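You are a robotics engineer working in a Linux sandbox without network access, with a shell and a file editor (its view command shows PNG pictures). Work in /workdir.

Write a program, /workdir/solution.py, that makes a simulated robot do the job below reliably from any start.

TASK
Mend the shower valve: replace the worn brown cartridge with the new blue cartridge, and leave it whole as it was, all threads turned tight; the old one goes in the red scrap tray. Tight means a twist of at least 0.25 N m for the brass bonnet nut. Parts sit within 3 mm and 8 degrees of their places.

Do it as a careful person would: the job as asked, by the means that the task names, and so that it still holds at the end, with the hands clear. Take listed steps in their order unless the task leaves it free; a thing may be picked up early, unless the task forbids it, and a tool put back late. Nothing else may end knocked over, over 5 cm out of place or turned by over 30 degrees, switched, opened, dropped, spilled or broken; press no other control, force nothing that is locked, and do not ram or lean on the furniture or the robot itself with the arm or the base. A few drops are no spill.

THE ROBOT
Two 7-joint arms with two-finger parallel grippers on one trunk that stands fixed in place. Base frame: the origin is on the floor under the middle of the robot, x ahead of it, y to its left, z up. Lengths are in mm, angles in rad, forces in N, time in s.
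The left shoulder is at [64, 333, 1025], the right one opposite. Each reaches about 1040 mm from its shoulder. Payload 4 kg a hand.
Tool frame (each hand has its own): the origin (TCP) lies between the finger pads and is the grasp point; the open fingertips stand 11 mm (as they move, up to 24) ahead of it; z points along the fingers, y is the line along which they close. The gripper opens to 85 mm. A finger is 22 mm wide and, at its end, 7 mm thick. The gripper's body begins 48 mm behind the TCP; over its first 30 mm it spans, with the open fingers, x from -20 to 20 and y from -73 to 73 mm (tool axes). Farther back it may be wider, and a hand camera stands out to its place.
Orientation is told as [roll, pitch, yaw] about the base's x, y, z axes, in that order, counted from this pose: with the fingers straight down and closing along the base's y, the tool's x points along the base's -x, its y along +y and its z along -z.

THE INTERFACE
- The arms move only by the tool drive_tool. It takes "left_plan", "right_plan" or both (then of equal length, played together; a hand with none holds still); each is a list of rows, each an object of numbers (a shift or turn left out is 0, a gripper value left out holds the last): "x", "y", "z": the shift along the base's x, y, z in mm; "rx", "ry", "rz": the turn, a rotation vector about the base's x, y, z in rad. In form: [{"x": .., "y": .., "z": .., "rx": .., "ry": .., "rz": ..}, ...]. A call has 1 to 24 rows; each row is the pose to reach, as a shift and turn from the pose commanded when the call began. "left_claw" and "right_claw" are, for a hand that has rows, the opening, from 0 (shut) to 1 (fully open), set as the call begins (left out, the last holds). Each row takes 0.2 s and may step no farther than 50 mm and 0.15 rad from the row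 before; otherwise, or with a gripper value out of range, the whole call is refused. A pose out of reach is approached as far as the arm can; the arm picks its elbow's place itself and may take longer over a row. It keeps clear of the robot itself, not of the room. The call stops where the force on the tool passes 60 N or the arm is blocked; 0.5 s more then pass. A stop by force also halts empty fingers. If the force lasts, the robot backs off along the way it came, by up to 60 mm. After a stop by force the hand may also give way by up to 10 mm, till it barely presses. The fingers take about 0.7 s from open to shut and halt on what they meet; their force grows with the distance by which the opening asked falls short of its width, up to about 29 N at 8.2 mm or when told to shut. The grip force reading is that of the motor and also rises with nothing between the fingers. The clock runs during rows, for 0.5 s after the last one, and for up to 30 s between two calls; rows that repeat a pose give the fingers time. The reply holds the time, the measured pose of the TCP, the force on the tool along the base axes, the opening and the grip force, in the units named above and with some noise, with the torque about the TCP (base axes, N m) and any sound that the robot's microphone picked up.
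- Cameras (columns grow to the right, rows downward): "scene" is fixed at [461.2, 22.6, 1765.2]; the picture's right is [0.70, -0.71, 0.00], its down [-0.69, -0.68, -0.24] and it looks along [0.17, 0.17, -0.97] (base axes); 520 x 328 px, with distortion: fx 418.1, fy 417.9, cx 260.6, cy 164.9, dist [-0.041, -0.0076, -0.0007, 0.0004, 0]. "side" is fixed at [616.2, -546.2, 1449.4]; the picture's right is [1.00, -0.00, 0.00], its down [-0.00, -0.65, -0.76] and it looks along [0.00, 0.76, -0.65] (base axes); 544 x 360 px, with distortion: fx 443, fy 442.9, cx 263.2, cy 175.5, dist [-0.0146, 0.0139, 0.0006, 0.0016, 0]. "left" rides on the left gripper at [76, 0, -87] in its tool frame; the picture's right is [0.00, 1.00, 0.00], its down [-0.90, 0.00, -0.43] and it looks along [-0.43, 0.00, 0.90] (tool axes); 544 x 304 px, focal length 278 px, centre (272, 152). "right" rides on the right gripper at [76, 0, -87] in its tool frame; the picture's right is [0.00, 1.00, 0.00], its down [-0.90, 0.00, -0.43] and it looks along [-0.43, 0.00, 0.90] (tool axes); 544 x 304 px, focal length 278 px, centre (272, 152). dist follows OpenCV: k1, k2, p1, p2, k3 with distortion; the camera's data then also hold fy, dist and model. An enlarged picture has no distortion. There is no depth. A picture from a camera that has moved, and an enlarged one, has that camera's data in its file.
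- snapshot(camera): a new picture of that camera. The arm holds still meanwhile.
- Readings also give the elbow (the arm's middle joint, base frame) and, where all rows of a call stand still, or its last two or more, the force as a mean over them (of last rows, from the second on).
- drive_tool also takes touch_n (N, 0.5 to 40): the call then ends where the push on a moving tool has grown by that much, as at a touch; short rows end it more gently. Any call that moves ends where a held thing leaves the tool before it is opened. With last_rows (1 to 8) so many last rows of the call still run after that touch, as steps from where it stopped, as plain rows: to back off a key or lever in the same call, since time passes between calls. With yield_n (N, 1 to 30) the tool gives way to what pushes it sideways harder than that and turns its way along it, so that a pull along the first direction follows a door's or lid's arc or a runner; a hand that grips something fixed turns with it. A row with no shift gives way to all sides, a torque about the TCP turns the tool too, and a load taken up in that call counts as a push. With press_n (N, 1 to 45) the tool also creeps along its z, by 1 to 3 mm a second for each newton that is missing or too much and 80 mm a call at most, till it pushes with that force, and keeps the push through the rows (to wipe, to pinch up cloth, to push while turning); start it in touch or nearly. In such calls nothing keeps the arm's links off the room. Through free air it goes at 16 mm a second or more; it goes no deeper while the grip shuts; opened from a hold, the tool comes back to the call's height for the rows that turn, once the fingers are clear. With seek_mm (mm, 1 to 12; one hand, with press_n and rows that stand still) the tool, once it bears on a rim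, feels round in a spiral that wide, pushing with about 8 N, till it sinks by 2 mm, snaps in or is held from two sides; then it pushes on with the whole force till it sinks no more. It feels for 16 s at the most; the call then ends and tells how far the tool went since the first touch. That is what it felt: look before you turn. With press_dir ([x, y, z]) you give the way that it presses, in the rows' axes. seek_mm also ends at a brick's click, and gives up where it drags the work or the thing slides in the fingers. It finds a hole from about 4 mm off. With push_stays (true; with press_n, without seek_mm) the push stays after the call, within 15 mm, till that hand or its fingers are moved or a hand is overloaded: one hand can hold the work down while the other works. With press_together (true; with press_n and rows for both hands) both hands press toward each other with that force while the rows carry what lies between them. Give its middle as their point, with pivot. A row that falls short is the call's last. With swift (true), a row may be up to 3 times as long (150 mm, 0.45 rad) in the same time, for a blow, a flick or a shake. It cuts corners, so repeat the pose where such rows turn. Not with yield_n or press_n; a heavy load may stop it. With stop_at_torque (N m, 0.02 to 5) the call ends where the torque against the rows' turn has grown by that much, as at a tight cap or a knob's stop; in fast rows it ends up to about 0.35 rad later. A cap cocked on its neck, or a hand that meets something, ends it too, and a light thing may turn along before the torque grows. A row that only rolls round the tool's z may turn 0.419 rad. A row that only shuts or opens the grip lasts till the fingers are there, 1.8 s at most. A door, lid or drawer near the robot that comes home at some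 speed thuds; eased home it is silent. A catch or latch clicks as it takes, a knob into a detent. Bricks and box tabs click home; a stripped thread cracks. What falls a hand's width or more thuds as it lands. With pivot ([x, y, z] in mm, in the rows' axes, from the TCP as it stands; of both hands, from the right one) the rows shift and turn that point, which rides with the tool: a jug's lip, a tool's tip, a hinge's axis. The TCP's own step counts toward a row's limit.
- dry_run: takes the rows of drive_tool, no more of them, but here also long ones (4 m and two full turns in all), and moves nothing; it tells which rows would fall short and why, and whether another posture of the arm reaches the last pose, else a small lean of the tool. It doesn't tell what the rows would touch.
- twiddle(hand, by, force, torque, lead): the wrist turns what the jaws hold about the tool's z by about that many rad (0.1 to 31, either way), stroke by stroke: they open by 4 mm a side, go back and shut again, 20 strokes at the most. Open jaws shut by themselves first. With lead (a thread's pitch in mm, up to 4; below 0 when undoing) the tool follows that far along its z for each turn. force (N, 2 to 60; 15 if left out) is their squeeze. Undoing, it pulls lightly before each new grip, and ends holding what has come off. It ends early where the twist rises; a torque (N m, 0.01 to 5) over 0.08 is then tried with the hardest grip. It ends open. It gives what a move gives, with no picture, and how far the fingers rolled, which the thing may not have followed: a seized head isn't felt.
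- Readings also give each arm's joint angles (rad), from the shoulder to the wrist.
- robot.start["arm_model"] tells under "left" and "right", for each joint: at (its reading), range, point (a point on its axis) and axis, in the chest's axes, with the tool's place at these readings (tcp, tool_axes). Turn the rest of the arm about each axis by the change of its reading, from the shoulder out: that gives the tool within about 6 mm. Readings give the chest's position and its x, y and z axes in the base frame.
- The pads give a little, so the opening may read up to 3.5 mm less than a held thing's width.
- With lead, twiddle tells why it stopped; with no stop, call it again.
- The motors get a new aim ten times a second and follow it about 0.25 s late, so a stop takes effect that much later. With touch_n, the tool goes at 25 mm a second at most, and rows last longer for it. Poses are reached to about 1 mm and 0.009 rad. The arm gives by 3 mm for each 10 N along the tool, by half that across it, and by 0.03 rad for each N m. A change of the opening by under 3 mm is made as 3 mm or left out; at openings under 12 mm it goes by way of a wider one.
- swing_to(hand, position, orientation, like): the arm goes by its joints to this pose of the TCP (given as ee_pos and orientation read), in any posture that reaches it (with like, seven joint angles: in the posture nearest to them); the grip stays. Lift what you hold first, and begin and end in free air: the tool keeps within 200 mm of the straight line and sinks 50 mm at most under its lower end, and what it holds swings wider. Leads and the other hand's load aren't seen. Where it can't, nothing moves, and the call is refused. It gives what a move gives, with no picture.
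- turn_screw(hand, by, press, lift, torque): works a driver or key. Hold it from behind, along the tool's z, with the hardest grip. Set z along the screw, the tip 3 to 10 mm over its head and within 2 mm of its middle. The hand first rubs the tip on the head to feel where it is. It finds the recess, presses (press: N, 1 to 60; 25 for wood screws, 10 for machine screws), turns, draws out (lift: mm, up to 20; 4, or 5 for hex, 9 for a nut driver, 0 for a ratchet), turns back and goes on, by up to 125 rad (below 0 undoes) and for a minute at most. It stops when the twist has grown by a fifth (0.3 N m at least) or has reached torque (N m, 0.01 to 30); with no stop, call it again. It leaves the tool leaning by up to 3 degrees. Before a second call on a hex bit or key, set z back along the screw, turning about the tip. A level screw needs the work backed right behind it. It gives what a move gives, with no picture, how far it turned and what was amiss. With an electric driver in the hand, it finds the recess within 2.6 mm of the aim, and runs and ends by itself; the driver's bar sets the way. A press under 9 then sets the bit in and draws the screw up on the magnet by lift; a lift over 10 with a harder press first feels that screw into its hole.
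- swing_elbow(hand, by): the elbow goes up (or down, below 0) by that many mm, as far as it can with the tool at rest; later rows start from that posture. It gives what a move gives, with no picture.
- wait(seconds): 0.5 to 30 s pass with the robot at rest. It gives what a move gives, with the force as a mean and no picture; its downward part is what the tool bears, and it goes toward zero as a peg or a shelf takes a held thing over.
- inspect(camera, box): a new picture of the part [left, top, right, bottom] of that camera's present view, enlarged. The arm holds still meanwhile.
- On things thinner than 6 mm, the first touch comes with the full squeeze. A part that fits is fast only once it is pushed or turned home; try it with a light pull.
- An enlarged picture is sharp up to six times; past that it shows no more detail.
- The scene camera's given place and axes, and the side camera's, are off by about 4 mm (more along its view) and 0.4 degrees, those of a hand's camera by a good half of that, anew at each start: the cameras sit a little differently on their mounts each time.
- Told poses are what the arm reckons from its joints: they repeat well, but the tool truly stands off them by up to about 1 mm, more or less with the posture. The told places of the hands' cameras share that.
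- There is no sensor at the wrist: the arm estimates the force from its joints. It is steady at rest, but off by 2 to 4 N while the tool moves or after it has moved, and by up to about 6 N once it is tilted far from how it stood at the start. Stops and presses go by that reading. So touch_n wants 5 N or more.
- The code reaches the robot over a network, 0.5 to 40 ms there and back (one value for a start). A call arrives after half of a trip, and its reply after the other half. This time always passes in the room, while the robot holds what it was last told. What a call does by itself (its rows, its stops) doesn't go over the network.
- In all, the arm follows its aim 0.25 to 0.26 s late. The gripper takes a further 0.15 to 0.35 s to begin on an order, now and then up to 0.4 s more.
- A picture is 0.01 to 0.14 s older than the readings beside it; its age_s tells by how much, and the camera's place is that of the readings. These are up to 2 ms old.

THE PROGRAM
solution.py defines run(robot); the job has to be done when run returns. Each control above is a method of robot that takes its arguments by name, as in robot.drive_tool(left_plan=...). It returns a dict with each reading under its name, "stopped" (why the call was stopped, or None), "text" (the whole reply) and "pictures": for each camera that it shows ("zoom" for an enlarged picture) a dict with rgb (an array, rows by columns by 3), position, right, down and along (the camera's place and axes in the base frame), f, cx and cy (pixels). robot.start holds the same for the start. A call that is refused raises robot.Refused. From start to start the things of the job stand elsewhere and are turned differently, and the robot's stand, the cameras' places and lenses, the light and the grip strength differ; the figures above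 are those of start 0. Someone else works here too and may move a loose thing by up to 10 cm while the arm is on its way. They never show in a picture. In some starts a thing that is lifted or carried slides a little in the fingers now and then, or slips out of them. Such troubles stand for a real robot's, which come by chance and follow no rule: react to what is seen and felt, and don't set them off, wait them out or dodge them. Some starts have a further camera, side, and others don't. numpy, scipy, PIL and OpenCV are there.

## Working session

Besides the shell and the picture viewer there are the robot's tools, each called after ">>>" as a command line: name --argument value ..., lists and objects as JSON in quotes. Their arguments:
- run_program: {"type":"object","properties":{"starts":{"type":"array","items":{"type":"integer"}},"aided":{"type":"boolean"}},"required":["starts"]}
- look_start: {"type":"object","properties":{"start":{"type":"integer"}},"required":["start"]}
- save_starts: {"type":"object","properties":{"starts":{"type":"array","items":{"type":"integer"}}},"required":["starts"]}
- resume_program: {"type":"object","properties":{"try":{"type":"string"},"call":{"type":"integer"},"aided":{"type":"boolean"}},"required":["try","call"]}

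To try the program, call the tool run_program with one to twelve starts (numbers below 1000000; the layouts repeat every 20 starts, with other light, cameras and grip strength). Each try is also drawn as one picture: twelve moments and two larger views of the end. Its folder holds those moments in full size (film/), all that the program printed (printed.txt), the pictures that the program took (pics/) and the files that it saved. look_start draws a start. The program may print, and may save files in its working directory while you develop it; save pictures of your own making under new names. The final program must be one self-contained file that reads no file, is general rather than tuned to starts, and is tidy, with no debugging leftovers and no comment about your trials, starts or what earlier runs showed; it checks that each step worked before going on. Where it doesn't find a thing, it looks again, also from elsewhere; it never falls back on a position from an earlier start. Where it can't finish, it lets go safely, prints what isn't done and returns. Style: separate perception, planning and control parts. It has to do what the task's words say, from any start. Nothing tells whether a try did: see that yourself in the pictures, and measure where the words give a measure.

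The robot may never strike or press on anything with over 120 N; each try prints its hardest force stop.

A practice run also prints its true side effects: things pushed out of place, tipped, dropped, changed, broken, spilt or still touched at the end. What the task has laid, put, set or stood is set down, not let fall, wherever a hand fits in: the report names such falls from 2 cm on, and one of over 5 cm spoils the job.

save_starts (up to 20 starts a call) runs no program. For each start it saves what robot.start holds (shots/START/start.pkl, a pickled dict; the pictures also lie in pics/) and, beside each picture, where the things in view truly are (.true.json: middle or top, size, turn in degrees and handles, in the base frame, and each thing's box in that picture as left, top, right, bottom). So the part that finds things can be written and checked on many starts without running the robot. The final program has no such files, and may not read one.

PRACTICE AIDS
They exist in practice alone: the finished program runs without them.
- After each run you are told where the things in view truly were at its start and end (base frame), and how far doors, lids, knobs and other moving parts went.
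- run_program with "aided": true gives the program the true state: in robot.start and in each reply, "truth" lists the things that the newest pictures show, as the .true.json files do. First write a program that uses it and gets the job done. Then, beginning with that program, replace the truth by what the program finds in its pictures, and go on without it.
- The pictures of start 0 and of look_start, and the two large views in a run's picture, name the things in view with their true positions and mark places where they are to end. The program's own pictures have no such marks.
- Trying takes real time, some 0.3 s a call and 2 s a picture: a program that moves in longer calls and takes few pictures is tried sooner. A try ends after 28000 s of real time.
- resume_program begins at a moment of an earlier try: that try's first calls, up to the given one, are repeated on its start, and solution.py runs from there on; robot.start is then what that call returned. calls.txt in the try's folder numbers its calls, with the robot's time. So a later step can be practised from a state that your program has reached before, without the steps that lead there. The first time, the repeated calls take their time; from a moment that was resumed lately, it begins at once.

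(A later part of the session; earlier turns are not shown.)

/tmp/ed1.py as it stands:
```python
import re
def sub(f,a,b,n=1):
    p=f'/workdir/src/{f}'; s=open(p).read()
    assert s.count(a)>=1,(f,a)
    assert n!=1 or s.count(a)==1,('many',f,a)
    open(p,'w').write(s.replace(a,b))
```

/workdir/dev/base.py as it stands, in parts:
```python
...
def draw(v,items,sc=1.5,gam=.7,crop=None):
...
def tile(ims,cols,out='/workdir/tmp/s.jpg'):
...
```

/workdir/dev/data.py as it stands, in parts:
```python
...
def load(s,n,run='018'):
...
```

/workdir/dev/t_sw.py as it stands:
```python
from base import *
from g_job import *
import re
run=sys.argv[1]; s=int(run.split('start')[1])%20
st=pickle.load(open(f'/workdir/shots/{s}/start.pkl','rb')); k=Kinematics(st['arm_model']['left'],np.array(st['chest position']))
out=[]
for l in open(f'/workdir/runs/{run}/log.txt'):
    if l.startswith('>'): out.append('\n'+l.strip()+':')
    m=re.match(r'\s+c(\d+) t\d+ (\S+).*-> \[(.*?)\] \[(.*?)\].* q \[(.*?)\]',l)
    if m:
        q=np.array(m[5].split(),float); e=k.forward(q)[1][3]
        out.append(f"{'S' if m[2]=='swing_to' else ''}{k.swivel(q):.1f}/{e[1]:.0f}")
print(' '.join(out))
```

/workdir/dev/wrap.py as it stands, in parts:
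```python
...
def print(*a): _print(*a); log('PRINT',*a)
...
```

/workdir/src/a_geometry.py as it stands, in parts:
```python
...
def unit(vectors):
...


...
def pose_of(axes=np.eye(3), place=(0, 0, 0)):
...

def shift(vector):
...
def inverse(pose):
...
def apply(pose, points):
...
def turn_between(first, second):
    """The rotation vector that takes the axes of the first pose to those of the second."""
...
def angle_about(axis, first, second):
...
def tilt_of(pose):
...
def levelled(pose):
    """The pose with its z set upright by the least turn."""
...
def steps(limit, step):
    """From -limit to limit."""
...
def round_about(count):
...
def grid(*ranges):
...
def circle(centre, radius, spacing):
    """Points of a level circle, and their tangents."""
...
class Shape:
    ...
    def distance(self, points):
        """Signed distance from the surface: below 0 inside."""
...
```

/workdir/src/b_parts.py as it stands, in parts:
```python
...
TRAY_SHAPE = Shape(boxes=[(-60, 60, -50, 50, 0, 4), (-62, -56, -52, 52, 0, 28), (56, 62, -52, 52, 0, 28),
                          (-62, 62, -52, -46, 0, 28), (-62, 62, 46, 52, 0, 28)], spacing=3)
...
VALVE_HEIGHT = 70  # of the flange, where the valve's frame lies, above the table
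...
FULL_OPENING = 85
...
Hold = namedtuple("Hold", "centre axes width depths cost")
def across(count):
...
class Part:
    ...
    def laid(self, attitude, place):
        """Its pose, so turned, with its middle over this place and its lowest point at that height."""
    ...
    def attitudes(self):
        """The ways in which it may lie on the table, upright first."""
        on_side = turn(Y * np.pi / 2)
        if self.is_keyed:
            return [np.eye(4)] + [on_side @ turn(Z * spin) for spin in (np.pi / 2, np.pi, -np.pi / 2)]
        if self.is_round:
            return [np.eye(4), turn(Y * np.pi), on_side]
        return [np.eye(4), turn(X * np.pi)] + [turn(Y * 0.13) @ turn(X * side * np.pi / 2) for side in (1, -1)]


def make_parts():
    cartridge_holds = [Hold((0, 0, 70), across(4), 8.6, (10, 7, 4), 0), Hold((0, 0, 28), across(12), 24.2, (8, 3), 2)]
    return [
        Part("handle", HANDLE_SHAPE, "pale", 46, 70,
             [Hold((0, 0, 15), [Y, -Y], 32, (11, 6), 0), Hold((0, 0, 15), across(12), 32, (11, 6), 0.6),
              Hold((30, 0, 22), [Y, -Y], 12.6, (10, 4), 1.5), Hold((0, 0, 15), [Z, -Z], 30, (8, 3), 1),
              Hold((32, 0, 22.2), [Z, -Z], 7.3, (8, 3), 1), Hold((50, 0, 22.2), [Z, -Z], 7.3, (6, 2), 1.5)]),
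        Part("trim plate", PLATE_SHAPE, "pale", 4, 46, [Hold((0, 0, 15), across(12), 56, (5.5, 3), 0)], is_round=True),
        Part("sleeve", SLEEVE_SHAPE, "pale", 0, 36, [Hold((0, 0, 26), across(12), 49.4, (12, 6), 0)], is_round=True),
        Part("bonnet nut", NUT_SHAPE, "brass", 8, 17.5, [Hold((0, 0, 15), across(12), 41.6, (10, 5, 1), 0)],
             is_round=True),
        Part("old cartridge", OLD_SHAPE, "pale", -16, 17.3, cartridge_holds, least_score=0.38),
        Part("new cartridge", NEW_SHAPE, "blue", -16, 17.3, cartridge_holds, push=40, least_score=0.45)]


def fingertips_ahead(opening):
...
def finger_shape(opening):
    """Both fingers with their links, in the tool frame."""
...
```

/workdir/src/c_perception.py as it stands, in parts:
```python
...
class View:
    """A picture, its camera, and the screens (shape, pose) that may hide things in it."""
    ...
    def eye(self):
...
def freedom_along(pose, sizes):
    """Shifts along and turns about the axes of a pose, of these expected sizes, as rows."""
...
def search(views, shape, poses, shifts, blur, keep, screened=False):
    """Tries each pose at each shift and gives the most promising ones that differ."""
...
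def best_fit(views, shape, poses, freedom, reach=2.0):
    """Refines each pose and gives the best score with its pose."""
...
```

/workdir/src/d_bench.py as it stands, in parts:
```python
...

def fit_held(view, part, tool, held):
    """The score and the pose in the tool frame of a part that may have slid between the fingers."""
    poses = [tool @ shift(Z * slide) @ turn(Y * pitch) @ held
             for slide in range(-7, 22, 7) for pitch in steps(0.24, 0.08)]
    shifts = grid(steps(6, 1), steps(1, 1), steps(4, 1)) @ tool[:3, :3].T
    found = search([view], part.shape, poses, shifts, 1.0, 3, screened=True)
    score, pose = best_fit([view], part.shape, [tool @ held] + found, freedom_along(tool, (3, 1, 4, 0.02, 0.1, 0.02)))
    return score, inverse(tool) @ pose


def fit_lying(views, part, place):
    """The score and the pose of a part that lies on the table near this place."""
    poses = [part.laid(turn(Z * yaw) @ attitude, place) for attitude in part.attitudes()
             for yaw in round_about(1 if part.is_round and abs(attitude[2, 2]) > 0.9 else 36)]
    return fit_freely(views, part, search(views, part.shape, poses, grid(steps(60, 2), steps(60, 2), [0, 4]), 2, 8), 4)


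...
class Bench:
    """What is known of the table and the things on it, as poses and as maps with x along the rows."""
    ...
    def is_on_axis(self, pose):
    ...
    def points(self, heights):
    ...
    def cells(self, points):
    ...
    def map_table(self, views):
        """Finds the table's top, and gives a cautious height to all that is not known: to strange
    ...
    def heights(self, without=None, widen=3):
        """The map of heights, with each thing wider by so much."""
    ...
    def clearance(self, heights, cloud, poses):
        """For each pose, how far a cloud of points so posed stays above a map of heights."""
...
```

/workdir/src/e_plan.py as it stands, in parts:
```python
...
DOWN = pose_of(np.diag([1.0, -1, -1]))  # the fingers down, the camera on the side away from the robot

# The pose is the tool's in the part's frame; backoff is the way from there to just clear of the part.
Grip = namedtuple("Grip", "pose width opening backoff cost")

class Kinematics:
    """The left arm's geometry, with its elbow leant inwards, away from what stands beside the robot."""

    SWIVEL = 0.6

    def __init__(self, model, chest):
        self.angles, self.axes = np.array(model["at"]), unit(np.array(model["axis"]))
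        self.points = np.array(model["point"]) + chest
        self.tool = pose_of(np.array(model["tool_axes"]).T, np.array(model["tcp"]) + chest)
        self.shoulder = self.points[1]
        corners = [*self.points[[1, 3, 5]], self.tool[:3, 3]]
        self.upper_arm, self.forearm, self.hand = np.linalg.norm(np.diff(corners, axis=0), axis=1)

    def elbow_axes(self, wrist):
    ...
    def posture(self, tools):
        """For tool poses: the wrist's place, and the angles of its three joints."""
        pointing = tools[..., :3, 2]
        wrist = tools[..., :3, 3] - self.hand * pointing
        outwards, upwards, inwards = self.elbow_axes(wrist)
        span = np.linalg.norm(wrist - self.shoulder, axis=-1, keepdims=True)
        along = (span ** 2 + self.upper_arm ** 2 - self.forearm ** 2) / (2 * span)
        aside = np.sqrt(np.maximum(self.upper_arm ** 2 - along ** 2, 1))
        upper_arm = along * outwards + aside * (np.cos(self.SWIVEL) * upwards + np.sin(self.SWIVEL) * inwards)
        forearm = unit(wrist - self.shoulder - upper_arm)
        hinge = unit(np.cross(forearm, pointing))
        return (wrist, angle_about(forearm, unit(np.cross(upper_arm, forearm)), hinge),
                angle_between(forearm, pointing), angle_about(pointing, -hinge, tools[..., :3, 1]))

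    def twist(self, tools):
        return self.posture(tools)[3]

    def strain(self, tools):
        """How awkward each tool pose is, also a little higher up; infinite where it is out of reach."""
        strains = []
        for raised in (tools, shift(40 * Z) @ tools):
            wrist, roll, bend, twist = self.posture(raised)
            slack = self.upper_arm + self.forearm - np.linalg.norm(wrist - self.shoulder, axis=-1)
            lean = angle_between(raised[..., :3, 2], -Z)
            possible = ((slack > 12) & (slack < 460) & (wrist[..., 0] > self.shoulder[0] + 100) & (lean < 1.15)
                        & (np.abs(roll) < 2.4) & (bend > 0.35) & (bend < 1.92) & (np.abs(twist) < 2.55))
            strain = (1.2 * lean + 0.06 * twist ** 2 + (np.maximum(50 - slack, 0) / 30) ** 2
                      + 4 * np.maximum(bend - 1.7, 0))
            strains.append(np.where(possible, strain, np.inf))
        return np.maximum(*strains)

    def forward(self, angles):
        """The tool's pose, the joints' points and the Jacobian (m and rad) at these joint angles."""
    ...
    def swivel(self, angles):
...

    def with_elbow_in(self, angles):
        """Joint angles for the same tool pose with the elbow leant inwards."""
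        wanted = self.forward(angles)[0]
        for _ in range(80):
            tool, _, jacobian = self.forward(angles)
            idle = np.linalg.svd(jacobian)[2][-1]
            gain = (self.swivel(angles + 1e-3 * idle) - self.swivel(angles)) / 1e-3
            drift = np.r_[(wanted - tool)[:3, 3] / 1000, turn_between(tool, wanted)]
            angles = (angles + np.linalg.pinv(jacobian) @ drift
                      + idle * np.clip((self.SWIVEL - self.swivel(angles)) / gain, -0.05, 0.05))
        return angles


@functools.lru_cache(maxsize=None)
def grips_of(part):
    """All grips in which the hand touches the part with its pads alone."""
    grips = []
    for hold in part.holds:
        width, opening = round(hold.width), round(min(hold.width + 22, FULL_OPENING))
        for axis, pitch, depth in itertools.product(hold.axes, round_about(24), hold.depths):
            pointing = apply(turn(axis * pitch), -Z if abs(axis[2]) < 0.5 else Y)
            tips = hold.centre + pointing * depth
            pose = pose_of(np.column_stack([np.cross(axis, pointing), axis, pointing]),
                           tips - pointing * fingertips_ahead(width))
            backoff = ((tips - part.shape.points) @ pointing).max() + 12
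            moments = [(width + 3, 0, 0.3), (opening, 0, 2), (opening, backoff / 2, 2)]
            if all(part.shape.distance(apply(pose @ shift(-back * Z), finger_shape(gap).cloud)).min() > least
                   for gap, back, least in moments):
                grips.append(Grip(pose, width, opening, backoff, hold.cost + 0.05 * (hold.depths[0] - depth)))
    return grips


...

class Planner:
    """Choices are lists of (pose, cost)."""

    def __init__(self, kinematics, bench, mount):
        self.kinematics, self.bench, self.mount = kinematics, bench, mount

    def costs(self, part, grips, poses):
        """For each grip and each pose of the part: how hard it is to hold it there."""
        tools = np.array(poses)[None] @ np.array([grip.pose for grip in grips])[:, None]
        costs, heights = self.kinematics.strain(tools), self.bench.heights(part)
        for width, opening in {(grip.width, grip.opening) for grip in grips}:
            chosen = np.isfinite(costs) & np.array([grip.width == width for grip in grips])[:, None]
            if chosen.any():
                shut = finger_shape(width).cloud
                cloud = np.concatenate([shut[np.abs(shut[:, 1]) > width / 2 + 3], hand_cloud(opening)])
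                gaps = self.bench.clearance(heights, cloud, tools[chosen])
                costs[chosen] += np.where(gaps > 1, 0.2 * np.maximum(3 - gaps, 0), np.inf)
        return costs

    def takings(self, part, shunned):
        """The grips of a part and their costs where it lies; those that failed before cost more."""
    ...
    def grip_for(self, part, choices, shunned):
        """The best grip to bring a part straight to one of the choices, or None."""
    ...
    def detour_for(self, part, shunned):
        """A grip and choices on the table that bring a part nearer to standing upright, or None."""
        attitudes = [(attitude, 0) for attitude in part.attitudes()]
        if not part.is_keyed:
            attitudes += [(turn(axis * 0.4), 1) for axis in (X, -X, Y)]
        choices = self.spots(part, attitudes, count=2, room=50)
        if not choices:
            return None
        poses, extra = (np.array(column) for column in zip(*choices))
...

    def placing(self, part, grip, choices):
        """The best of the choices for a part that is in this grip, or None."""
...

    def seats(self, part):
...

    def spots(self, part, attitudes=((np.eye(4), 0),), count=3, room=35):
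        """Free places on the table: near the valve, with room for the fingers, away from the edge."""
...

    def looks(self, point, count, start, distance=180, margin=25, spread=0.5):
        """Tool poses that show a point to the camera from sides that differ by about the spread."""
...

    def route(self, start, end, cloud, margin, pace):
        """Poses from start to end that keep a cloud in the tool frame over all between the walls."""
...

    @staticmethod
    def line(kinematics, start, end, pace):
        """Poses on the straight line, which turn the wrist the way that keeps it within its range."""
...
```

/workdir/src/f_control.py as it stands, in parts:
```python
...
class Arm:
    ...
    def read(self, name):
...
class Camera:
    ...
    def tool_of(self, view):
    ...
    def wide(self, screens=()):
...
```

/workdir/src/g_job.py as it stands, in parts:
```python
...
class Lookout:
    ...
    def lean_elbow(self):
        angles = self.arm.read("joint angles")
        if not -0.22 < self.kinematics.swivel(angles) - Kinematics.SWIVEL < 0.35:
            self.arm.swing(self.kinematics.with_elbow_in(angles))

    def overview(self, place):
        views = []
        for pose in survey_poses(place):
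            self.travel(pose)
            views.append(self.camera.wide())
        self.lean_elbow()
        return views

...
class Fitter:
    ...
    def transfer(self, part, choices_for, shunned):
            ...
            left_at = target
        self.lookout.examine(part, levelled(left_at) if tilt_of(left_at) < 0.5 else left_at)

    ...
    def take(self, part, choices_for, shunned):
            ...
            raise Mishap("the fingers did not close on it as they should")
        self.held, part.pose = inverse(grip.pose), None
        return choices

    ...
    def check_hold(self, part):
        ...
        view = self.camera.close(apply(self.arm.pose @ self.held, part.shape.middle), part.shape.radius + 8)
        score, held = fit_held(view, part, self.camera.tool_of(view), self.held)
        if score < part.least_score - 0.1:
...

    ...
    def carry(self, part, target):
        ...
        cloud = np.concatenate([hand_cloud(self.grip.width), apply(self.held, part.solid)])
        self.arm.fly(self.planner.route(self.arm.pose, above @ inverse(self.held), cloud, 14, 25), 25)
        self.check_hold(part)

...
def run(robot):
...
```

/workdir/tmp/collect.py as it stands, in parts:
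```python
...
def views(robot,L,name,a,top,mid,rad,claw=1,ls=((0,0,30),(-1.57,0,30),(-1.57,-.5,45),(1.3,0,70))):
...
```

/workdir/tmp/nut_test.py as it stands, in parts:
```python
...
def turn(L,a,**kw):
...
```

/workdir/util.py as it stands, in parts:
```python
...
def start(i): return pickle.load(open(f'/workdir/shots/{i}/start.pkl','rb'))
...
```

View /workdir/runs/023_start6/film.png

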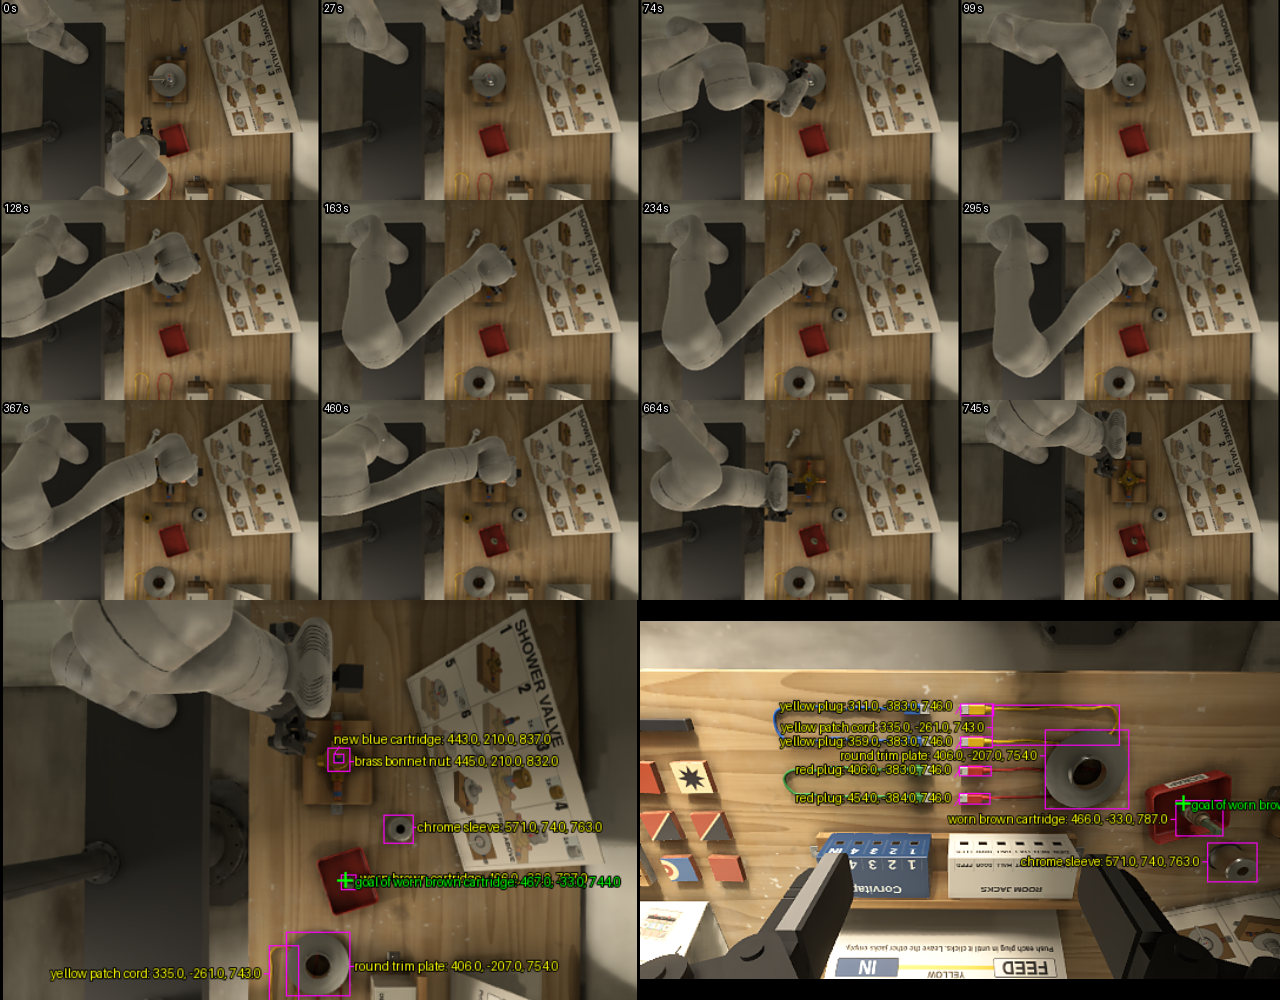

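```bash
cd /workdir/dev && for s in 6 0 13; do python3 t_sw.py 023_start$s | grep 'unscrew\|tighten' | awk '{printf "%s ",$2; n=NF; for(i=5;i<=n;i+=(n>30?6:1)) printf "%s ",$i; print ""}'; done; cd ..; for s in 6 0 13; do awk '/^> tighten/{f=1} /fit_near/{f=0} f' runs/023_start$s/log.txt | grep -o 'twiddle by\|q \[[^]]*\]\|swing_to' | tr '\n' ' ' | sed 's/twiddle by/T/g'; echo; done; python3 -c "
import pickle;st=pickle.load(open('/workdir/shots/0/start.pkl','rb'));m=st['arm_model']['left'];print(m['range'])"
```

```text
unscrew 0.6/118 1.2/17 1.4/-16 1.4/-16 0.8/62 0.8/62 1.0/38 1.5/-27 1.5/-27 1.5/-27 1.5/-27 
tighten 0.9/62 1.0/38 -0.1/315 0.1/237 -0.2/316 0.1/256 -0.2/316 0.0/256 -0.1/296 -0.1/296 -0.1/303 -0.1/303 S0.6/131 0.9/49 S0.6/131 
unscrew 0.9/107 1.2/54 1.1/54 1.2/54 0.7/106 0.7/106 0.9/93 1.2/54 1.2/54 1.3/55 1.3/55 
tighten 0.6/148 0.6/134 -0.1/270 0.2/206 -0.3/270 0.1/238 -0.3/303 0.1/238 -0.1/270 -0.1/270 -0.1/275 -0.1/246 S0.5/148 0.8/106 
unscrew 0.7/55 1.1/-2 1.1/-2 1.1/-2 0.5/116 0.6/96 0.7/75 1.1/-2 1.1/-2 1.3/-16 1.3/-16 
tighten 0.6/96 0.7/74 -0.2/256 0.1/181 -0.2/282 0.0/205 -0.3/276 0.0/205 -0.2/256 -0.2/256 -0.2/282 -0.2/256 S0.6/96 0.9/55 
q [1.1 0.8 1.4 1.9 -0.9 1.2 0.1] q [1.1 0.9 1.4 2.0 -1.0 1.2 0.1] T q [0.1 0.5 -0.2 1.9 0.1 0.7 0.8] q [0.5 0.5 0.3 2.0 -0.2 0.7 -0.6] T q [0.1 0.5 -0.3 1.9 0.2 0.7 0.7] q [0.4 0.5 0.2 1.9 -0.1 0.7 -0.7] T q [0.1 0.5 -0.3 1.9 0.2 0.7 0.7] q [0.4 0.5 0.1 1.9 -0.1 0.7 -0.7] T q [0.2 0.5 -0.2 1.9 0.1 0.7 0.2] q [0.2 0.5 -0.2 1.9 0.1 0.7 0.2] q [0.2 0.4 -0.2 1.9 0.1 0.8 0.3] q [0.2 0.4 -0.2 1.9 0.1 0.9 0.1] swing_to q [1.0 0.6 1.1 1.9 -0.6 1.1 0.8] q [1.2 0.8 1.5 1.9 -0.9 1.3 -0.5] swing_to q [1.0 0.6 1.1 1.9 -0.6 1.1 -0.8] 
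q [0.6 0.9 0.8 1.1 -0.6 1.3 0.1] q [0.6 1.0 0.7 1.1 -0.6 1.3 0.1] T q [0.2 0.9 -0.1 1.1 0.1 1.1 1.4] q [0.4 0.9 0.3 1.1 -0.2 1.1 -0.1] T q [0.2 0.9 -0.3 1.1 0.2 1.1 1.3] q [0.3 0.9 0.1 1.1 -0.1 1.1 -0.2] T q [0.1 0.9 -0.3 1.1 0.3 1.2 1.3] q [0.3 0.9 0.1 1.1 -0.1 1.1 -0.2] T q [0.2 0.9 -0.1 1.1 0.1 1.1 0.3] q [0.2 0.9 -0.1 1.1 0.1 1.1 0.3] q [0.2 0.8 -0.1 1.1 0.1 1.2 0.3] q [0.3 0.8 -0.1 1.0 0.0 1.3 0.2] swing_to q [0.6 0.9 0.7 1.1 -0.6 1.4 0.6] q [0.7 1.0 1.0 1.1 -0.8 1.5 -0.9] 
q [0.9 0.8 0.9 1.5 -0.7 1.2 0.1] q [0.9 0.9 0.9 1.5 -0.7 1.1 0.1] T q [0.3 0.7 -0.2 1.5 0.2 1.0 1.2] q [0.6 0.7 0.2 1.5 -0.2 1.0 -0.3] T q [0.2 0.7 -0.3 1.5 0.3 1.0 1.1] q [0.5 0.7 0.1 1.5 -0.1 1.0 -0.3] T q [0.2 0.8 -0.4 1.5 0.3 1.0 1.1] q [0.5 0.7 0.1 1.5 -0.1 1.0 -0.4] T q [0.3 0.7 -0.3 1.5 0.2 1.0 0.8] q [0.3 0.7 -0.3 1.5 0.2 1.0 0.8] q [0.2 0.7 -0.3 1.4 0.2 1.1 0.8] q [0.3 0.7 -0.2 1.4 0.1 1.1 0.5] swing_to q [0.9 0.8 0.8 1.4 -0.6 1.2 1.0] q [1.0 0.9 1.2 1.4 -0.8 1.4 -0.3] 
[[-3.05433, 3.05433], [-2.19911, 2.19911], [-3.05433, 3.05433], [0.03491, 2.53073], [-3.05433, 3.05433], [-2.04204, 2.04204], [-3.05433, 3.05433]]
```

```bash
cd /workdir && for s in 3 13; do awk '/slipped out/{f=1} f' runs/023_start$s/log.txt | grep -v '^      c' | cut -c1-150 | sed -n 2,9p; grep -B3 -m1 'slipped out' runs/023_start$s/log.txt | sed 's/ q \[[^]]*\]//; s/^ *//' | cut -c1-250; done; cat > dev/rb.py <<'E'
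from base import *
import g_job as G
from g_job import *
def vw(run,n):
    d=pickle.load(open(f'/workdir/runs/{run}/v{n:03d}.pkl','rb')); d['rgb']=cv2.imdecode(d['jpg'],1)[:,:,::-1]
    v=View(d,d['error'],[(getattr(G,a),p) for a,p in d['screens']]+[(finger_shape(round(d['opening'])+1),d['tool'])]); v.d=d; return v
def fit(run,n):
    return pickle.load(open(glob.glob(f'/workdir/runs/{run}/f{n:03d}_*.pkl')[-1],'rb'))
def kin(run):
    st=pickle.load(open(f"/workdir/shots/{int(run.split('start')[1])%20}/start.pkl",'rb')); return Kinematics(st['arm_model']['left'],np.array(st['chest position']))
def bench_at(run,near,survey,mapit=True):
    """state as at a fit_near whose last view is near"""
    v=vw(run,near); sc=v.screens[:-1]; parts=make_parts(); b=Bench(sc[0][1],parts)
    for sh,p in sc:
        if sh is TRAY_SHAPE: b.tray=p
        for q in parts:
            if q.shape is sh: q.pose=p
    f=fit(run,near); part=[q for q in parts if q.name==f[2]][0]; part.pose=f[5]
    vs=[vw(run,n) for n in survey]
    if mapit: b.map_table(vs)
    return b,part,Planner(kin(run),b,inverse(v.d['tool'])@v.told),vs
def hmap(b,h=None,marks=()):
    h=b.heights() if h is None else h
    im=cv2.applyColorMap(np.clip((h-b.level)*1.6,0,255).astype(np.uint8),cv2.COLORMAP_VIRIDIS)
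    for m in marks: c=b.cells(np.asarray(m)); cv2.circle(im,(int(c[1]),int(c[0])),2,(0,0,255),-1)
    return cv2.resize(im[::-1,::-1],None,fx=1.6,fy=1.6,interpolation=cv2.INTER_NEAREST)
E
```

```text
> recover c286 t634 sleeve
  = fit_near sleeve v[69, 70] s0.09 [561.7 158.1 898.5] yaw -172.8 tilt 0.6 | err [-84.2 5.9 154.5] yaw -143 T.tilt 96 0.5s
    tray True [590 -138] [71, 72]
> find c298 t653 sleeve
  = leads [656 156 754] [599 339 754] [644 351 754] [560 315 754]
  = fit_lying sleeve v[73, 74] s0.63 [664.1 139.0 768.5] yaw -38.9 tilt 94.9 | err [0.0 1.1 -0.5] yaw -9 T.tilt 96 1.7s
  = fit_near sleeve v[75, 76] s0.60 [664.8 138.7 768.6] yaw -38.6 tilt 96.6 | err [0.5 0.4 -1.1] yaw -9 T.tilt 96 0.5s
  = grip None 0.1s
= placing ('[545 111 809]', -180, 0)
> carry c285 t630 sleeve
c286 t634 [-48.2 -224.8 139.0]x16  -> [556.5 165.7 927.5] [0.00 -0.00 -3.02] F [0 2 0] T -0.06 w 17.2 1.9 stopped in row 13 (left hand): the held thing left the tool; the commanded pose is now the measured one
PRINT With the sleeve: the part slipped out of the fingers.
> recover c358 t733 handle
  = fit_near handle v[90, 91] s0.08 [510.6 212.1 835.8] yaw -157.5 tilt 1.6 | err [-4.6 -40.8 95.3] yaw -146 T.tilt 180 0.8s
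    tray True [637 -113] [92, 93]
> find c370 t753 handle
  = leads [511 238 754] [466 244 754] [496 292 754] [538 202 784]
  = fit_lying handle v[94, 95] s0.73 [517.2 235.9 770.2] yaw 168.9 tilt 179.2 | err [0.7 -0.8 0.2] yaw -179 T.tilt 180 2.4s
  = fit_near handle v[96, 97] s0.79 [517.0 237.2 768.9] yaw 168.3 tilt 179.0 | err [0.9 1.1 -1.7] yaw -180 T.tilt 180 0.7s
  = grip None 0.0s
= placing ('[545 110 855]', 180, 0)
> carry c357 t731 handle
c358 t733 [40.5 -190.4 140.0]x14  -> [523.2 212.9 857.1] [0.01 -0.00 -2.86] F [0 0 -0] T -0.1 w 14.8 1.7 stopped in row 6 (left hand): the held thing left the tool; the commanded pose is now the measured one
PRINT With the handle: the part slipped out of the fingers.
```

```bash
cd /workdir && cat > /tmp/e.py <<'E'
exec(open('/tmp/ed1.py').read())
s=open('/workdir/src/d_bench.py').read()
a=s.index('def fit_held'); b=s.index('def fit_lying')
s=s[:a]+'''def fit_held(view, part, tool, held, reach):
    """The score and the pose in the tool frame of a part between the pads, whose middle lies so far
    ahead of the TCP. One picture hardly tells its distance, so it is first taken to have slid only
    up or down and to have swung about the pads."""
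    pose, pad, closing = tool @ held, apply(tool, reach * Z), tool[:3, 1]
    down, lever = unit(closing[2] * closing - Z), apply(pose, part.shape.middle) - pad
    poses = [turn(closing * swing, pad) @ shift(down * slide) @ pose
             for slide in range(-7, 22, 7) for swing in steps(0.4, 0.08)]
    found = search([view], part.shape, poses, steps(4, 0.5)[:, None] * down, 1.0, 3, screened=True)
    turns = tool[:3, :3].T * np.array([[0.01], [0.04], [0.02]])
    freedom = np.block([[np.array([4 * down, 0.4 * closing]), np.zeros((2, 3))], [np.cross(turns, lever), turns]])
    score, pose = best_fit([view], part.shape, [pose] + found, freedom)
    found = search([view], part.shape, poses, grid(steps(8, 1), [0], steps(4, 1)) @ tool[:3, :3].T, 1.0, 3, True)
    free_score, free_pose = best_fit([view], part.shape, found, freedom_along(tool, (3, 1, 4, 0.05, 0.1, 0.05)))
    if free_score > score + 0.15:
        score, pose = free_score, free_pose
    return score, inverse(tool) @ pose


'''+s[b:]
open('/workdir/src/d_bench.py','w').write(s)
sub('b_parts.py','"pale", 46, 70','"pale", 47.7, 70')
E
python3 /tmp/e.py; cat > dev/t_held.py <<'E'
from rb import *
from multiprocessing import Pool
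NM={'handle':'lever','trim plate':'round','sleeve':'chrome','bonnet nut':'brass','old cartridge':'worn','new cartridge':'new blue'}
RE={'handle':11,'trim plate':13,'sleeve':8,'bonnet nut':11,'old cartridge':14,'new cartridge':14}
def one(run):
    parts={p.name:p for p in make_parts()}; last=None; out=[]; base=[]
    for f in sorted(glob.glob(f'/workdir/runs/{run}/f*_*.pkl')):
        name,tags,pn,a,_,pose=pickle.load(open(f,'rb'))
        if name not in('fit_held','fit_near'): continue
        part=parts[pn]; v=vw(run,tags[-1]); t=[x for x in v.d['truth'] if x['name'].startswith(NM[pn])]
        if not t: continue
        t=t[0]
        if name=='fit_near':
            e=apply(pose,part.shape.middle)-t['centre']
            if np.abs(e).max()<3: base.append(e)
            continue
        tool,held=a[:2]
        if last is not None and np.allclose(held,last[0]): held=last[1]
        s,h=fit_held(v,part,tool,held,RE[pn]); last=(inverse(tool)@pose,h)
        out.append((pn,tags[0],s,apply(tool@h,part.shape.middle)-t['centre'],apply(pose,part.shape.middle)-t['centre'],np.degrees(tilt_of(tool@h))-t['tilt'],np.degrees(tilt_of(pose))-t['tilt']))
    b=np.mean(base,0)
    return [(run,o[0],o[1],o[2],o[3]-b,o[4]-b,*o[5:]) for o in out]
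R=sum(Pool(2).map(one,[f'023_start{s}' for s in (0,3,6,7,13,15)]),[])
for pn in NM:
    r=[x for x in R if x[1]==pn]; rms=lambda k:np.sqrt(np.mean([np.square(x[k]) for x in r],0))
    print(f'{pn:14s}',len(r),'min score %.2f'%min(x[3] for x in r),'new',rms(4),'%.1f'%rms(6),'old',rms(5),'%.1f'%rms(7))
for x in R:
    if np.abs(x[4][:2]).max()>1.6 or abs(x[4][2])>2.5 or abs(x[6])>2: print(*x[:3],'%.2f'%x[3],x[4],'%.1f'%x[6])
E
cd dev && time python3 t_held.py
```

```text
handle         43 min score 0.69 new [0.74 0.42 0.95] 0.9 old [0.7  0.44 0.97] 0.9
trim plate     20 min score 0.70 new [0.55 0.33 0.52] 0.3 old [0.37 0.29 0.81] 0.6
sleeve         22 min score 0.57 new [0.47 0.29 0.59] 0.3 old [0.41 0.3  0.52] 0.2
bonnet nut     25 min score 0.60 new [0.48 0.37 0.49] 0.6 old [0.47 0.38 0.62] 0.3
old cartridge  16 min score 0.58 new [0.5  0.34 1.17] 0.4 old [1.26 0.59 3.18] 2.1
new cartridge  20 min score 0.69 new [0.55 0.29 1.46] 0.5 old [0.64 0.65 1.95] 0.6
023_start0 handle 14 0.76 [-2.02 -0.32  0.27] -0.4
023_start3 handle 15 0.70 [-0.49 -0.6   0.59] -2.4
023_start15 handle 15 0.71 [-0.31 -0.72  1.07] -2.4
023_start15 old cartridge 52 0.58 [-0.21 -0.45 -2.78] 0.8
023_start15 new cartridge 65 0.74 [ 0.35 -0.35  4.33] 0.6
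023_start15 handle 128 0.74 [ 1.19 -0.23  2.74] 0.3
real	2m52.100s
user	4m40.893s
sys	0m0.895s
```

```bash
cd /workdir && cat > /tmp/e.py <<'E'
exec(open('/tmp/ed1.py').read())
def cut(f,a,b,new):
    p=f'/workdir/src/{f}'; s=open(p).read(); i=s.index(a); j=s.index(b,i) if b else len(s)
    open(p,'w').write(s[:i]+new+s[j:])
open('/tmp/ed1.py','a').write('''
def cut(f,a,b,new):
    p=f'/workdir/src/{f}'; s=open(p).read(); i=s.index(a); j=s.index(b,i) if b else len(s)
    open(p,'w').write(s[:i]+new+s[j:])
''')
sub('e_plan.py','''# The pose is the tool's in the part's frame; backoff is the way from there to just clear of the part.
Grip = namedtuple("Grip", "pose width opening backoff cost")''','''# The pose is the tool's in the part's frame. The pads bear so far (reach) ahead of the TCP, and
# backoff is the way to just clear of the part.
Grip = namedtuple("Grip", "pose width opening reach backoff cost")''')
cut('e_plan.py','        width, opening = round(hold.width)','class Planner','''        width = round(hold.width)
        for axis, pitch, depth in itertools.product(hold.axes, round_about(24), hold.depths):
            pointing = apply(turn(axis * pitch), -Z if abs(axis[2]) < 0.5 else Y)
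            tips, reach = hold.centre + pointing * depth, fingertips_ahead(width) - depth
            pose = pose_of(np.column_stack([np.cross(axis, pointing), axis, pointing]), hold.centre - pointing * reach)
            backoff = ((tips - part.shape.points) @ pointing).max() + 12
            for opening, cost in ((min(width + 22, FULL_OPENING), 0), (width + 8, 0.8)):
                moments = [(width + 3, 0, 0.3), (opening, 0, 2), (opening, backoff / 2, 2)]
                if all(part.shape.distance(apply(pose @ shift(-back * Z), finger_shape(gap).cloud)).min() > least
                       for gap, back, least in moments):
                    cost += hold.cost + 0.05 * (hold.depths[0] - depth)
                    grips.append(Grip(pose, width, opening, reach, backoff, cost))
    return grips


def survey_poses(valve_place, shoulder):
    """Two tool poses from which the camera sees all the table round the valve. The nearer the
    valve, the more the camera looks back at it, which keeps the arm from folding up."""
    poses = []
    for offset, pitch in (((-30, -70, -VALVE_HEIGHT), 0.45), ((-105, 100, -VALVE_HEIGHT), 0.2)):
        aim = valve_place + offset
        pitch = min(pitch, 0.2 + (aim[0] - shoulder[0] - 335) / 660)
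        poses.append(shift(aim) @ turn(-Y * pitch) @ DOWN @ shift((140, 0, -362)))
    return poses


''')
sub('e_plan.py','''        """For tool poses: the wrist's place, and the angles of its three joints."""''','''        """For tool poses: the elbow's and the wrist's place, and the angles of the wrist's joints."""''')
sub('e_plan.py',"return (wrist, angle_about(forearm","return (self.shoulder + upper_arm, wrist, angle_about(forearm")
sub('e_plan.py',"return self.posture(tools)[3]","return self.posture(tools)[-1]")
sub('e_plan.py',"            wrist, roll, bend, twist = self","            elbow, wrist, roll, bend, twist = self")
sub('e_plan.py',"+ 4 * np.maximum(bend - 1.7, 0))","+ 4 * np.maximum(bend - 1.7, 0) + np.maximum(self.shoulder[0] - elbow[..., 0], 0) / 50)")
sub('e_plan.py',"    SWIVEL = 0.6\n","    SWIVEL = 0.6\n    EASY_POSTURE = np.array([0.8, 0.8, 0.8, 1.5, -0.6, 1.2, 0])\n")
cut('e_plan.py','    def with_elbow_in','@functools.lru_cache','''    def is_easy(self, angles):
        return angles[1] > 0.15 and -0.22 < self.swivel(angles) - self.SWIVEL < 0.35

    def eased(self, angles):
        """Joint angles for the same tool pose with the elbow leant inwards, or None."""
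        wanted = self.forward(angles)[0]
        angles = np.r_[self.EASY_POSTURE[:6], self.twist(wanted)]
        for _ in range(80):
            tool, _, jacobian = self.forward(angles)
            slopes = [(self.swivel(angles + 1e-4 * axis) - self.swivel(angles)) / 1e-4 for axis in np.eye(7)]
            miss = np.r_[(wanted - tool)[:3, 3] / 1000, turn_between(tool, wanted), self.SWIVEL - self.swivel(angles)]
            if np.abs(miss).max() < 1e-3:
                return angles
            step = np.linalg.lstsq(np.vstack([jacobian, slopes]), miss, rcond=None)[0]
            angles = angles + step / max(np.abs(step).max() / 0.1, 1)
        return None


''')
cut('g_job.py','        if not -0.22 <','    def overview','''        eased = None if self.kinematics.is_easy(angles) else self.kinematics.eased(angles)
        if eased is not None:
            self.arm.swing(eased)

''')
sub('g_job.py',"in survey_poses(place):","in survey_poses(place, self.kinematics.shoulder):")
sub('g_job.py','''            views.append(self.camera.wide())
        self.lean_elbow()
''','''            views.append(self.camera.wide())
            self.lean_elbow()
''')
sub('g_job.py',"self.camera.tool_of(view), self.held)","self.camera.tool_of(view), self.held, self.grip.reach)")
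sub('g_job.py','''        self.held, part.pose = inverse(grip.pose), None
''','''        miss = inverse(self.arm.pose) @ wanted
        swing = turn_between(np.eye(4), miss) * Y
        self.held, part.pose = shift(miss[:3, 3] * (1, 0, 1)) @ turn(swing) @ inverse(grip.pose), None
''')
# spots
cut('e_plan.py','    def spots(','    def looks(','''    def parking_costs(self, part, room):
        """For each cell: how bad it is to stand a part there. It wants to be near the valve, with
        room for the fingers, away from edge and wall, and out of the way of larger parts to come."""
        bench = self.bench
        free = bench.table & (bench.heights(part) < bench.level + 1)
        for other in bench.parts:
            if other.shape.radius > part.shape.radius and other.pose is not None and bench.is_on_axis(other.pose):
                place = bench.places.reshape(-1, 2)[self.parking_costs(other, room).argmin()]
                free &= np.linalg.norm(bench.places - place, axis=2) > other.shape.radius
        to_things, to_edge, to_wall = (ndimage.distance_transform_edt(mask) * bench.CELL
                                       for mask in (free, bench.table, bench.ground < bench.level + bench.WALL - 1))
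        to_things, to_edge = to_things - part.shape.radius, to_edge - part.shape.radius
        to_valve = np.linalg.norm(bench.places - bench.valve[:2, 3], axis=2)
        tools = np.tile(DOWN, (*free.shape, 1, 1))
        tools[..., :3, 3] = bench.points(bench.level + 40)
        return (to_valve / 150 + np.maximum(to_valve - 270, 0) / 20 + np.maximum(room - to_things, 0) / 15
                + np.maximum(70 - to_edge, 0) / 40 + np.maximum(150 - to_wall, 0) / 25
                + np.where(to_things > 6, self.kinematics.strain(tools), np.inf))

    def spots(self, part, attitudes=((np.eye(4), 0),), count=3, room=35):
        """Free places on the table, for a part in one of these attitudes (each with its cost)."""
        costs = self.parking_costs(part, room)
        choices, least = [], costs.min()
        for _ in range(count):
            cell = np.unravel_index(costs.argmin(), costs.shape)
            if np.isfinite(costs[cell]):
                place = np.r_[self.bench.places[cell], self.bench.level]
                choices += [(part.laid(turn(Z * yaw) @ attitude, place), costs[cell] - least + cost)
                            for attitude, cost in attitudes for yaw in round_about(12)]
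                costs[np.linalg.norm(self.bench.places - place[:2], axis=2) < 70] = np.inf
        return choices

''')
cut('e_plan.py','    def route(','    @staticmethod','''    def route(self, start, end, cloud, margin, pace, low=False):
        """Poses from start to end that keep a cloud in the tool frame over all between the walls.
        A low route is no higher than it has to be, so that nothing can fall far."""
        poses = self.line(self.kinematics, start, end, pace)
        heights = self.bench.heights(widen=15)
        heights[heights > self.bench.level + Bench.WALL - 1] = self.bench.level
        needed = ndimage.maximum_filter1d(poses[:, 2, 3] + margin - self.bench.clearance(heights, cloud, poses), 3)
        needed = np.minimum(np.maximum.accumulate(needed), np.maximum.accumulate(needed[::-1])[::-1])
        poses[:, 2, 3] = needed if low else np.maximum(poses[:, 2, 3], needed)
        return [*poses, end]

''')
sub('g_job.py',"cloud, 14, 25), 25)","cloud, 14, 20, low=True), 20)")
# attitudes
sub('b_parts.py','''        return [np.eye(4), turn(X * np.pi)] + [turn(Y * 0.13) @ turn(X * side * np.pi / 2) for side in (1, -1)]
''','''        return [np.eye(4), turn(X * np.pi)] + [turn(Y * 0.13) @ turn(X * side * np.pi / 2) for side in (1, -1)]

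    def leanings(self):
        """Attitudes from which it settles upright when it is let go."""
        if self.is_keyed:
            return []
        if self.is_round:
            return [turn(Y * 0.4)]
        sideways = [turn(apply(turn(Z * bearing), -Y) * tilt) for bearing, tilt in ((0.8, 0.6), (1.57, 0.45))]
        mirror = np.diag([1, -1, 1, 1])
        return [turn(-Y * 0.55), turn(-Y * 0.85)] + sideways + [mirror @ leaning @ mirror for leaning in sideways]
''')
sub('b_parts.py','''[Hold((0, 0, 26), across(12), 49.4, (12, 6), 0)], is_round=True),''','''
             [Hold((0, 0, 26), across(12), 49.4, (12, 6, 1), 0), Hold((0, 0, 23), [Z, -Z], 46, (3, -8), 1.5)],
             is_round=True),'''.replace('\n             [','\n             [',1))
sub('b_parts.py','"pale", 0, 36, \n','"pale", 0, 36,\n')
sub('b_parts.py','''8, 17.5, [Hold((0, 0, 15), across(12), 41.6, (10, 5, 1), 0)],
''','''8, 17.5,
             [Hold((0, 0, 15), across(12), 41.6, (10, 5, 1), 0), Hold((0, 0, 14), [Z, -Z], 28, (3, -8), 1.5)],
''')
sub('b_parts.py','''Hold((30, 0, 22), [Y, -Y], 12.6, (10, 4), 1.5), Hold((0, 0, 15), [Z, -Z], 30, (8, 3), 1),
              Hold((32, 0, 22.2), [Z, -Z], 7.3, (8, 3), 1), Hold((50, 0, 22.2), [Z, -Z], 7.3, (6, 2), 1.5)]),''',
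'''Hold((0, 0, 15), [Z, -Z], 30, (8, 3), 1)]
             + [Hold((x, 0, 22.2), [side, -side], width, (10, 4, -1), 1 + x / 60)
                for x in (32, 48, 62) for side, width in ((Y, 12.6), (Z, 7.3))]),''')
cut('e_plan.py','        attitudes = [(attitude, 0) for attitude in part.attitudes()]','    def placing(','''        attitudes = [(attitude, 0) for attitude in part.attitudes()] + [(leaning, 1) for leaning in part.leanings()]
        choices = self.spots(part, attitudes, count=3, room=50)
        if not choices:
            return None
        poses, extra = (np.array(column) for column in zip(*choices))
        grips, taking = self.takings(part, shunned)
        holding = self.costs(part, grips, poses)
        regrips = holding + np.array([grip.cost for grip in grips])[:, None] + 4
        rest = np.where(tilt_of(poses) < 0.9, extra, np.inf)
        for _ in range(2):
            rest = np.minimum(rest, extra + (regrips + (holding + rest).min(1, keepdims=True)).min(0))
        totals = taking + (holding + rest).min(1)
        return (grips[totals.argmin()], list(zip(poses, rest))) if np.isfinite(totals.min()) else None

''')
sub('e_plan.py',"np.array([grip.width == width for grip in grips])[:, None]","np.array([grip[1:3] == (width, opening) for grip in grips])[:, None]")
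sub('g_job.py',"levelled(left_at) if tilt_of(left_at) < 0.5 else left_at","levelled(left_at) if tilt_of(left_at) < 0.9 else left_at")
E
python3 /tmp/e.py; cat > dev/t_mc.py <<'E'
from rb import *
from multiprocessing import Pool
def state(run):
    # the state when the nut has been parked
    fs=[f for f in sorted(glob.glob(f'/workdir/runs/{run}/f*_near.pkl')) if pickle.load(open(f,'rb'))[2]=='new cartridge']
    n=int(fs[0][-12:-9]); sv=[k for k in range(n,0,-1) if vw(run,k).focus<300 and not vw(run,k).d['screens']][:2]
    return bench_at(run,n,sv)
def one(a):
    run,pi,seed=a; rng=np.random.default_rng(seed); b,_,P,vs=state(run); part=b.parts[pi]; out=[]
    for att in range(1,len(part.attitudes())):
      for k in range(N if pi!=5 else 1+N//2):
        h=b.heights(part,widen=0)
        while True:
            r=rng.uniform(70,280); t=rng.uniform(0,2*np.pi); pl=b.valve[:3,3]+[r*np.cos(t),r*np.sin(t),-70]
            T=part.laid(turn(Z*rng.uniform(0,2*np.pi))@part.attitudes()[att],pl)
            if b.clearance(h,part.shape.cloud,[T])[0]>-.5 and b.table[b.cells(apply(T,part.shape.points))].all(): break
        part.pose=T; hist=''; t0=time.time()
        for step in range(5):
            if P.grip_for(part,P.seats(part),[]) is not None: hist+='S'; break
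            d=P.detour_for(part,[])
            if d is None: hist+='X' if np.isfinite(P.takings(part,[])[1]).any() else 'N'; break
            q=P.placing(part,*d); hist+=f'{np.degrees(tilt_of(q)):.0f}>'
            part.pose=part.laid(pose_of(levelled(q)[:3,:3]),np.r_[apply(q,part.shape.middle)[:2],b.level]) if tilt_of(q)<.9 else q
        out.append((part.name,att,hist,np.round(pl-b.valve[:3,3])[:2],time.time()-t0,run))
    return out
N=int(sys.argv[1]); runs=['023_start0','023_start3','022_start4','023_start7']
for pi in map(int,sys.argv[2:]):
    R=sum(Pool(2).map(one,[(r,pi,i) for i,r in enumerate(runs)]),[])
    for att in sorted({r[1] for r in R}):
        print(R[0][0],att,' '.join(r[2]+(f'({r[3][0]:.0f},{r[3][1]:.0f})' if r[2][-1]!='S' else '') for r in R if r[1]==att),'| t %.0f'%max(r[4] for r in R),flush=True)
E
cd dev; python3 - <<'E'
from rb import *
for p in make_parts(): t=time.time(); print(p.name,len(grips_of(p)),round(time.time()-t,1),end='; ')
k=kin('023_start6')
for q in ([1.8,-.5,1.1,1.7,.6,1.6,-.7],[3.1,-1.1,2,1.3,1,1.3,-2.1],[0.2,0.4,-0.2,1.9,0.1,0.9,0.1]): print(k.eased(np.array(q)))
for V in ([445,210,810],[645,110,810]):
    ps=np.array(survey_poses(np.array(V,float),k.shoulder)); print(ps[:,:3,3]-V,k.strain(ps),k.posture(ps)[0])
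E
time timeout 550 python3 t_mc.py 2 2 5
```

```text
handle 2004 1.2; trim plate 168 0.1; sleeve 1416 0.4; bonnet nut 1920 0.4; old cartridge 732 0.8; new cartridge 732 0.8; [ 1.68  0.34  2.1   1.7  -0.29  1.44  0.43]
[ 0.87  0.92  0.78  1.29 -0.67  1.15 -1.05]
[ 1.12  0.59  1.14  1.93 -0.6   1.07  0.84]
[[ 24.6  -70.   314.27]
 [ -7.18 100.   305.6 ]] [0.27 0.15] [[  86.85  167.93 1410.02]
 [ 112.52  188.64 1415.86]]
[[-61.39 -70.   316.86]
 [-39.71 100.   312.6 ]] [0.55 0.24] [[ 148.54  129.72 1381.51]
 [ 233.84  186.14 1378.53]]
sleeve 1 X(107,-244) N(-148,133) X(-102,249) N(33,-135) N(-37,119) N(103,37) 90>S N(92,144) | t 4
sleeve 2 90>S S 23>S S S 23>S S 23>S | t 4
new cartridge 1 N(107,-244) N(132,-110) 90>S N(33,-135) N(103,37) N(137,-112) 90>S 90>S | t 4
new cartridge 2 N(82,114) 90>0>S 0>S 90>0>S 90>0>S 90>0>S 90>0>S 90>0>S | t 4
new cartridge 3 N(156,-46) N(-116,-109) 90>S 90>S 90>0>S N(126,-102) 90>S N(166,-159) | t 4
real	0m55.410s
user	1m43.547s
sys	0m2.416s
```

```bash
cd /workdir/dev && cat > t_map.py <<'E'
exec(open('t_mc.py').read().split('def one')[0])
ims=[]
for r in ['023_start0','023_start3','023_start7']:
    b,_,P,vs=state(r); ims.append(hmap(b,marks=[b.valve[:3,3]+[x,y,0] for x,y in ((107,-244),(132,-110),(33,-135),(103,37),(156,-46),(-116,-109),(82,114))])); ims.append(draw(vs[1],[],1.0))
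tile(ims,2)
E
python3 t_map.py
```

```text
(no output)
```

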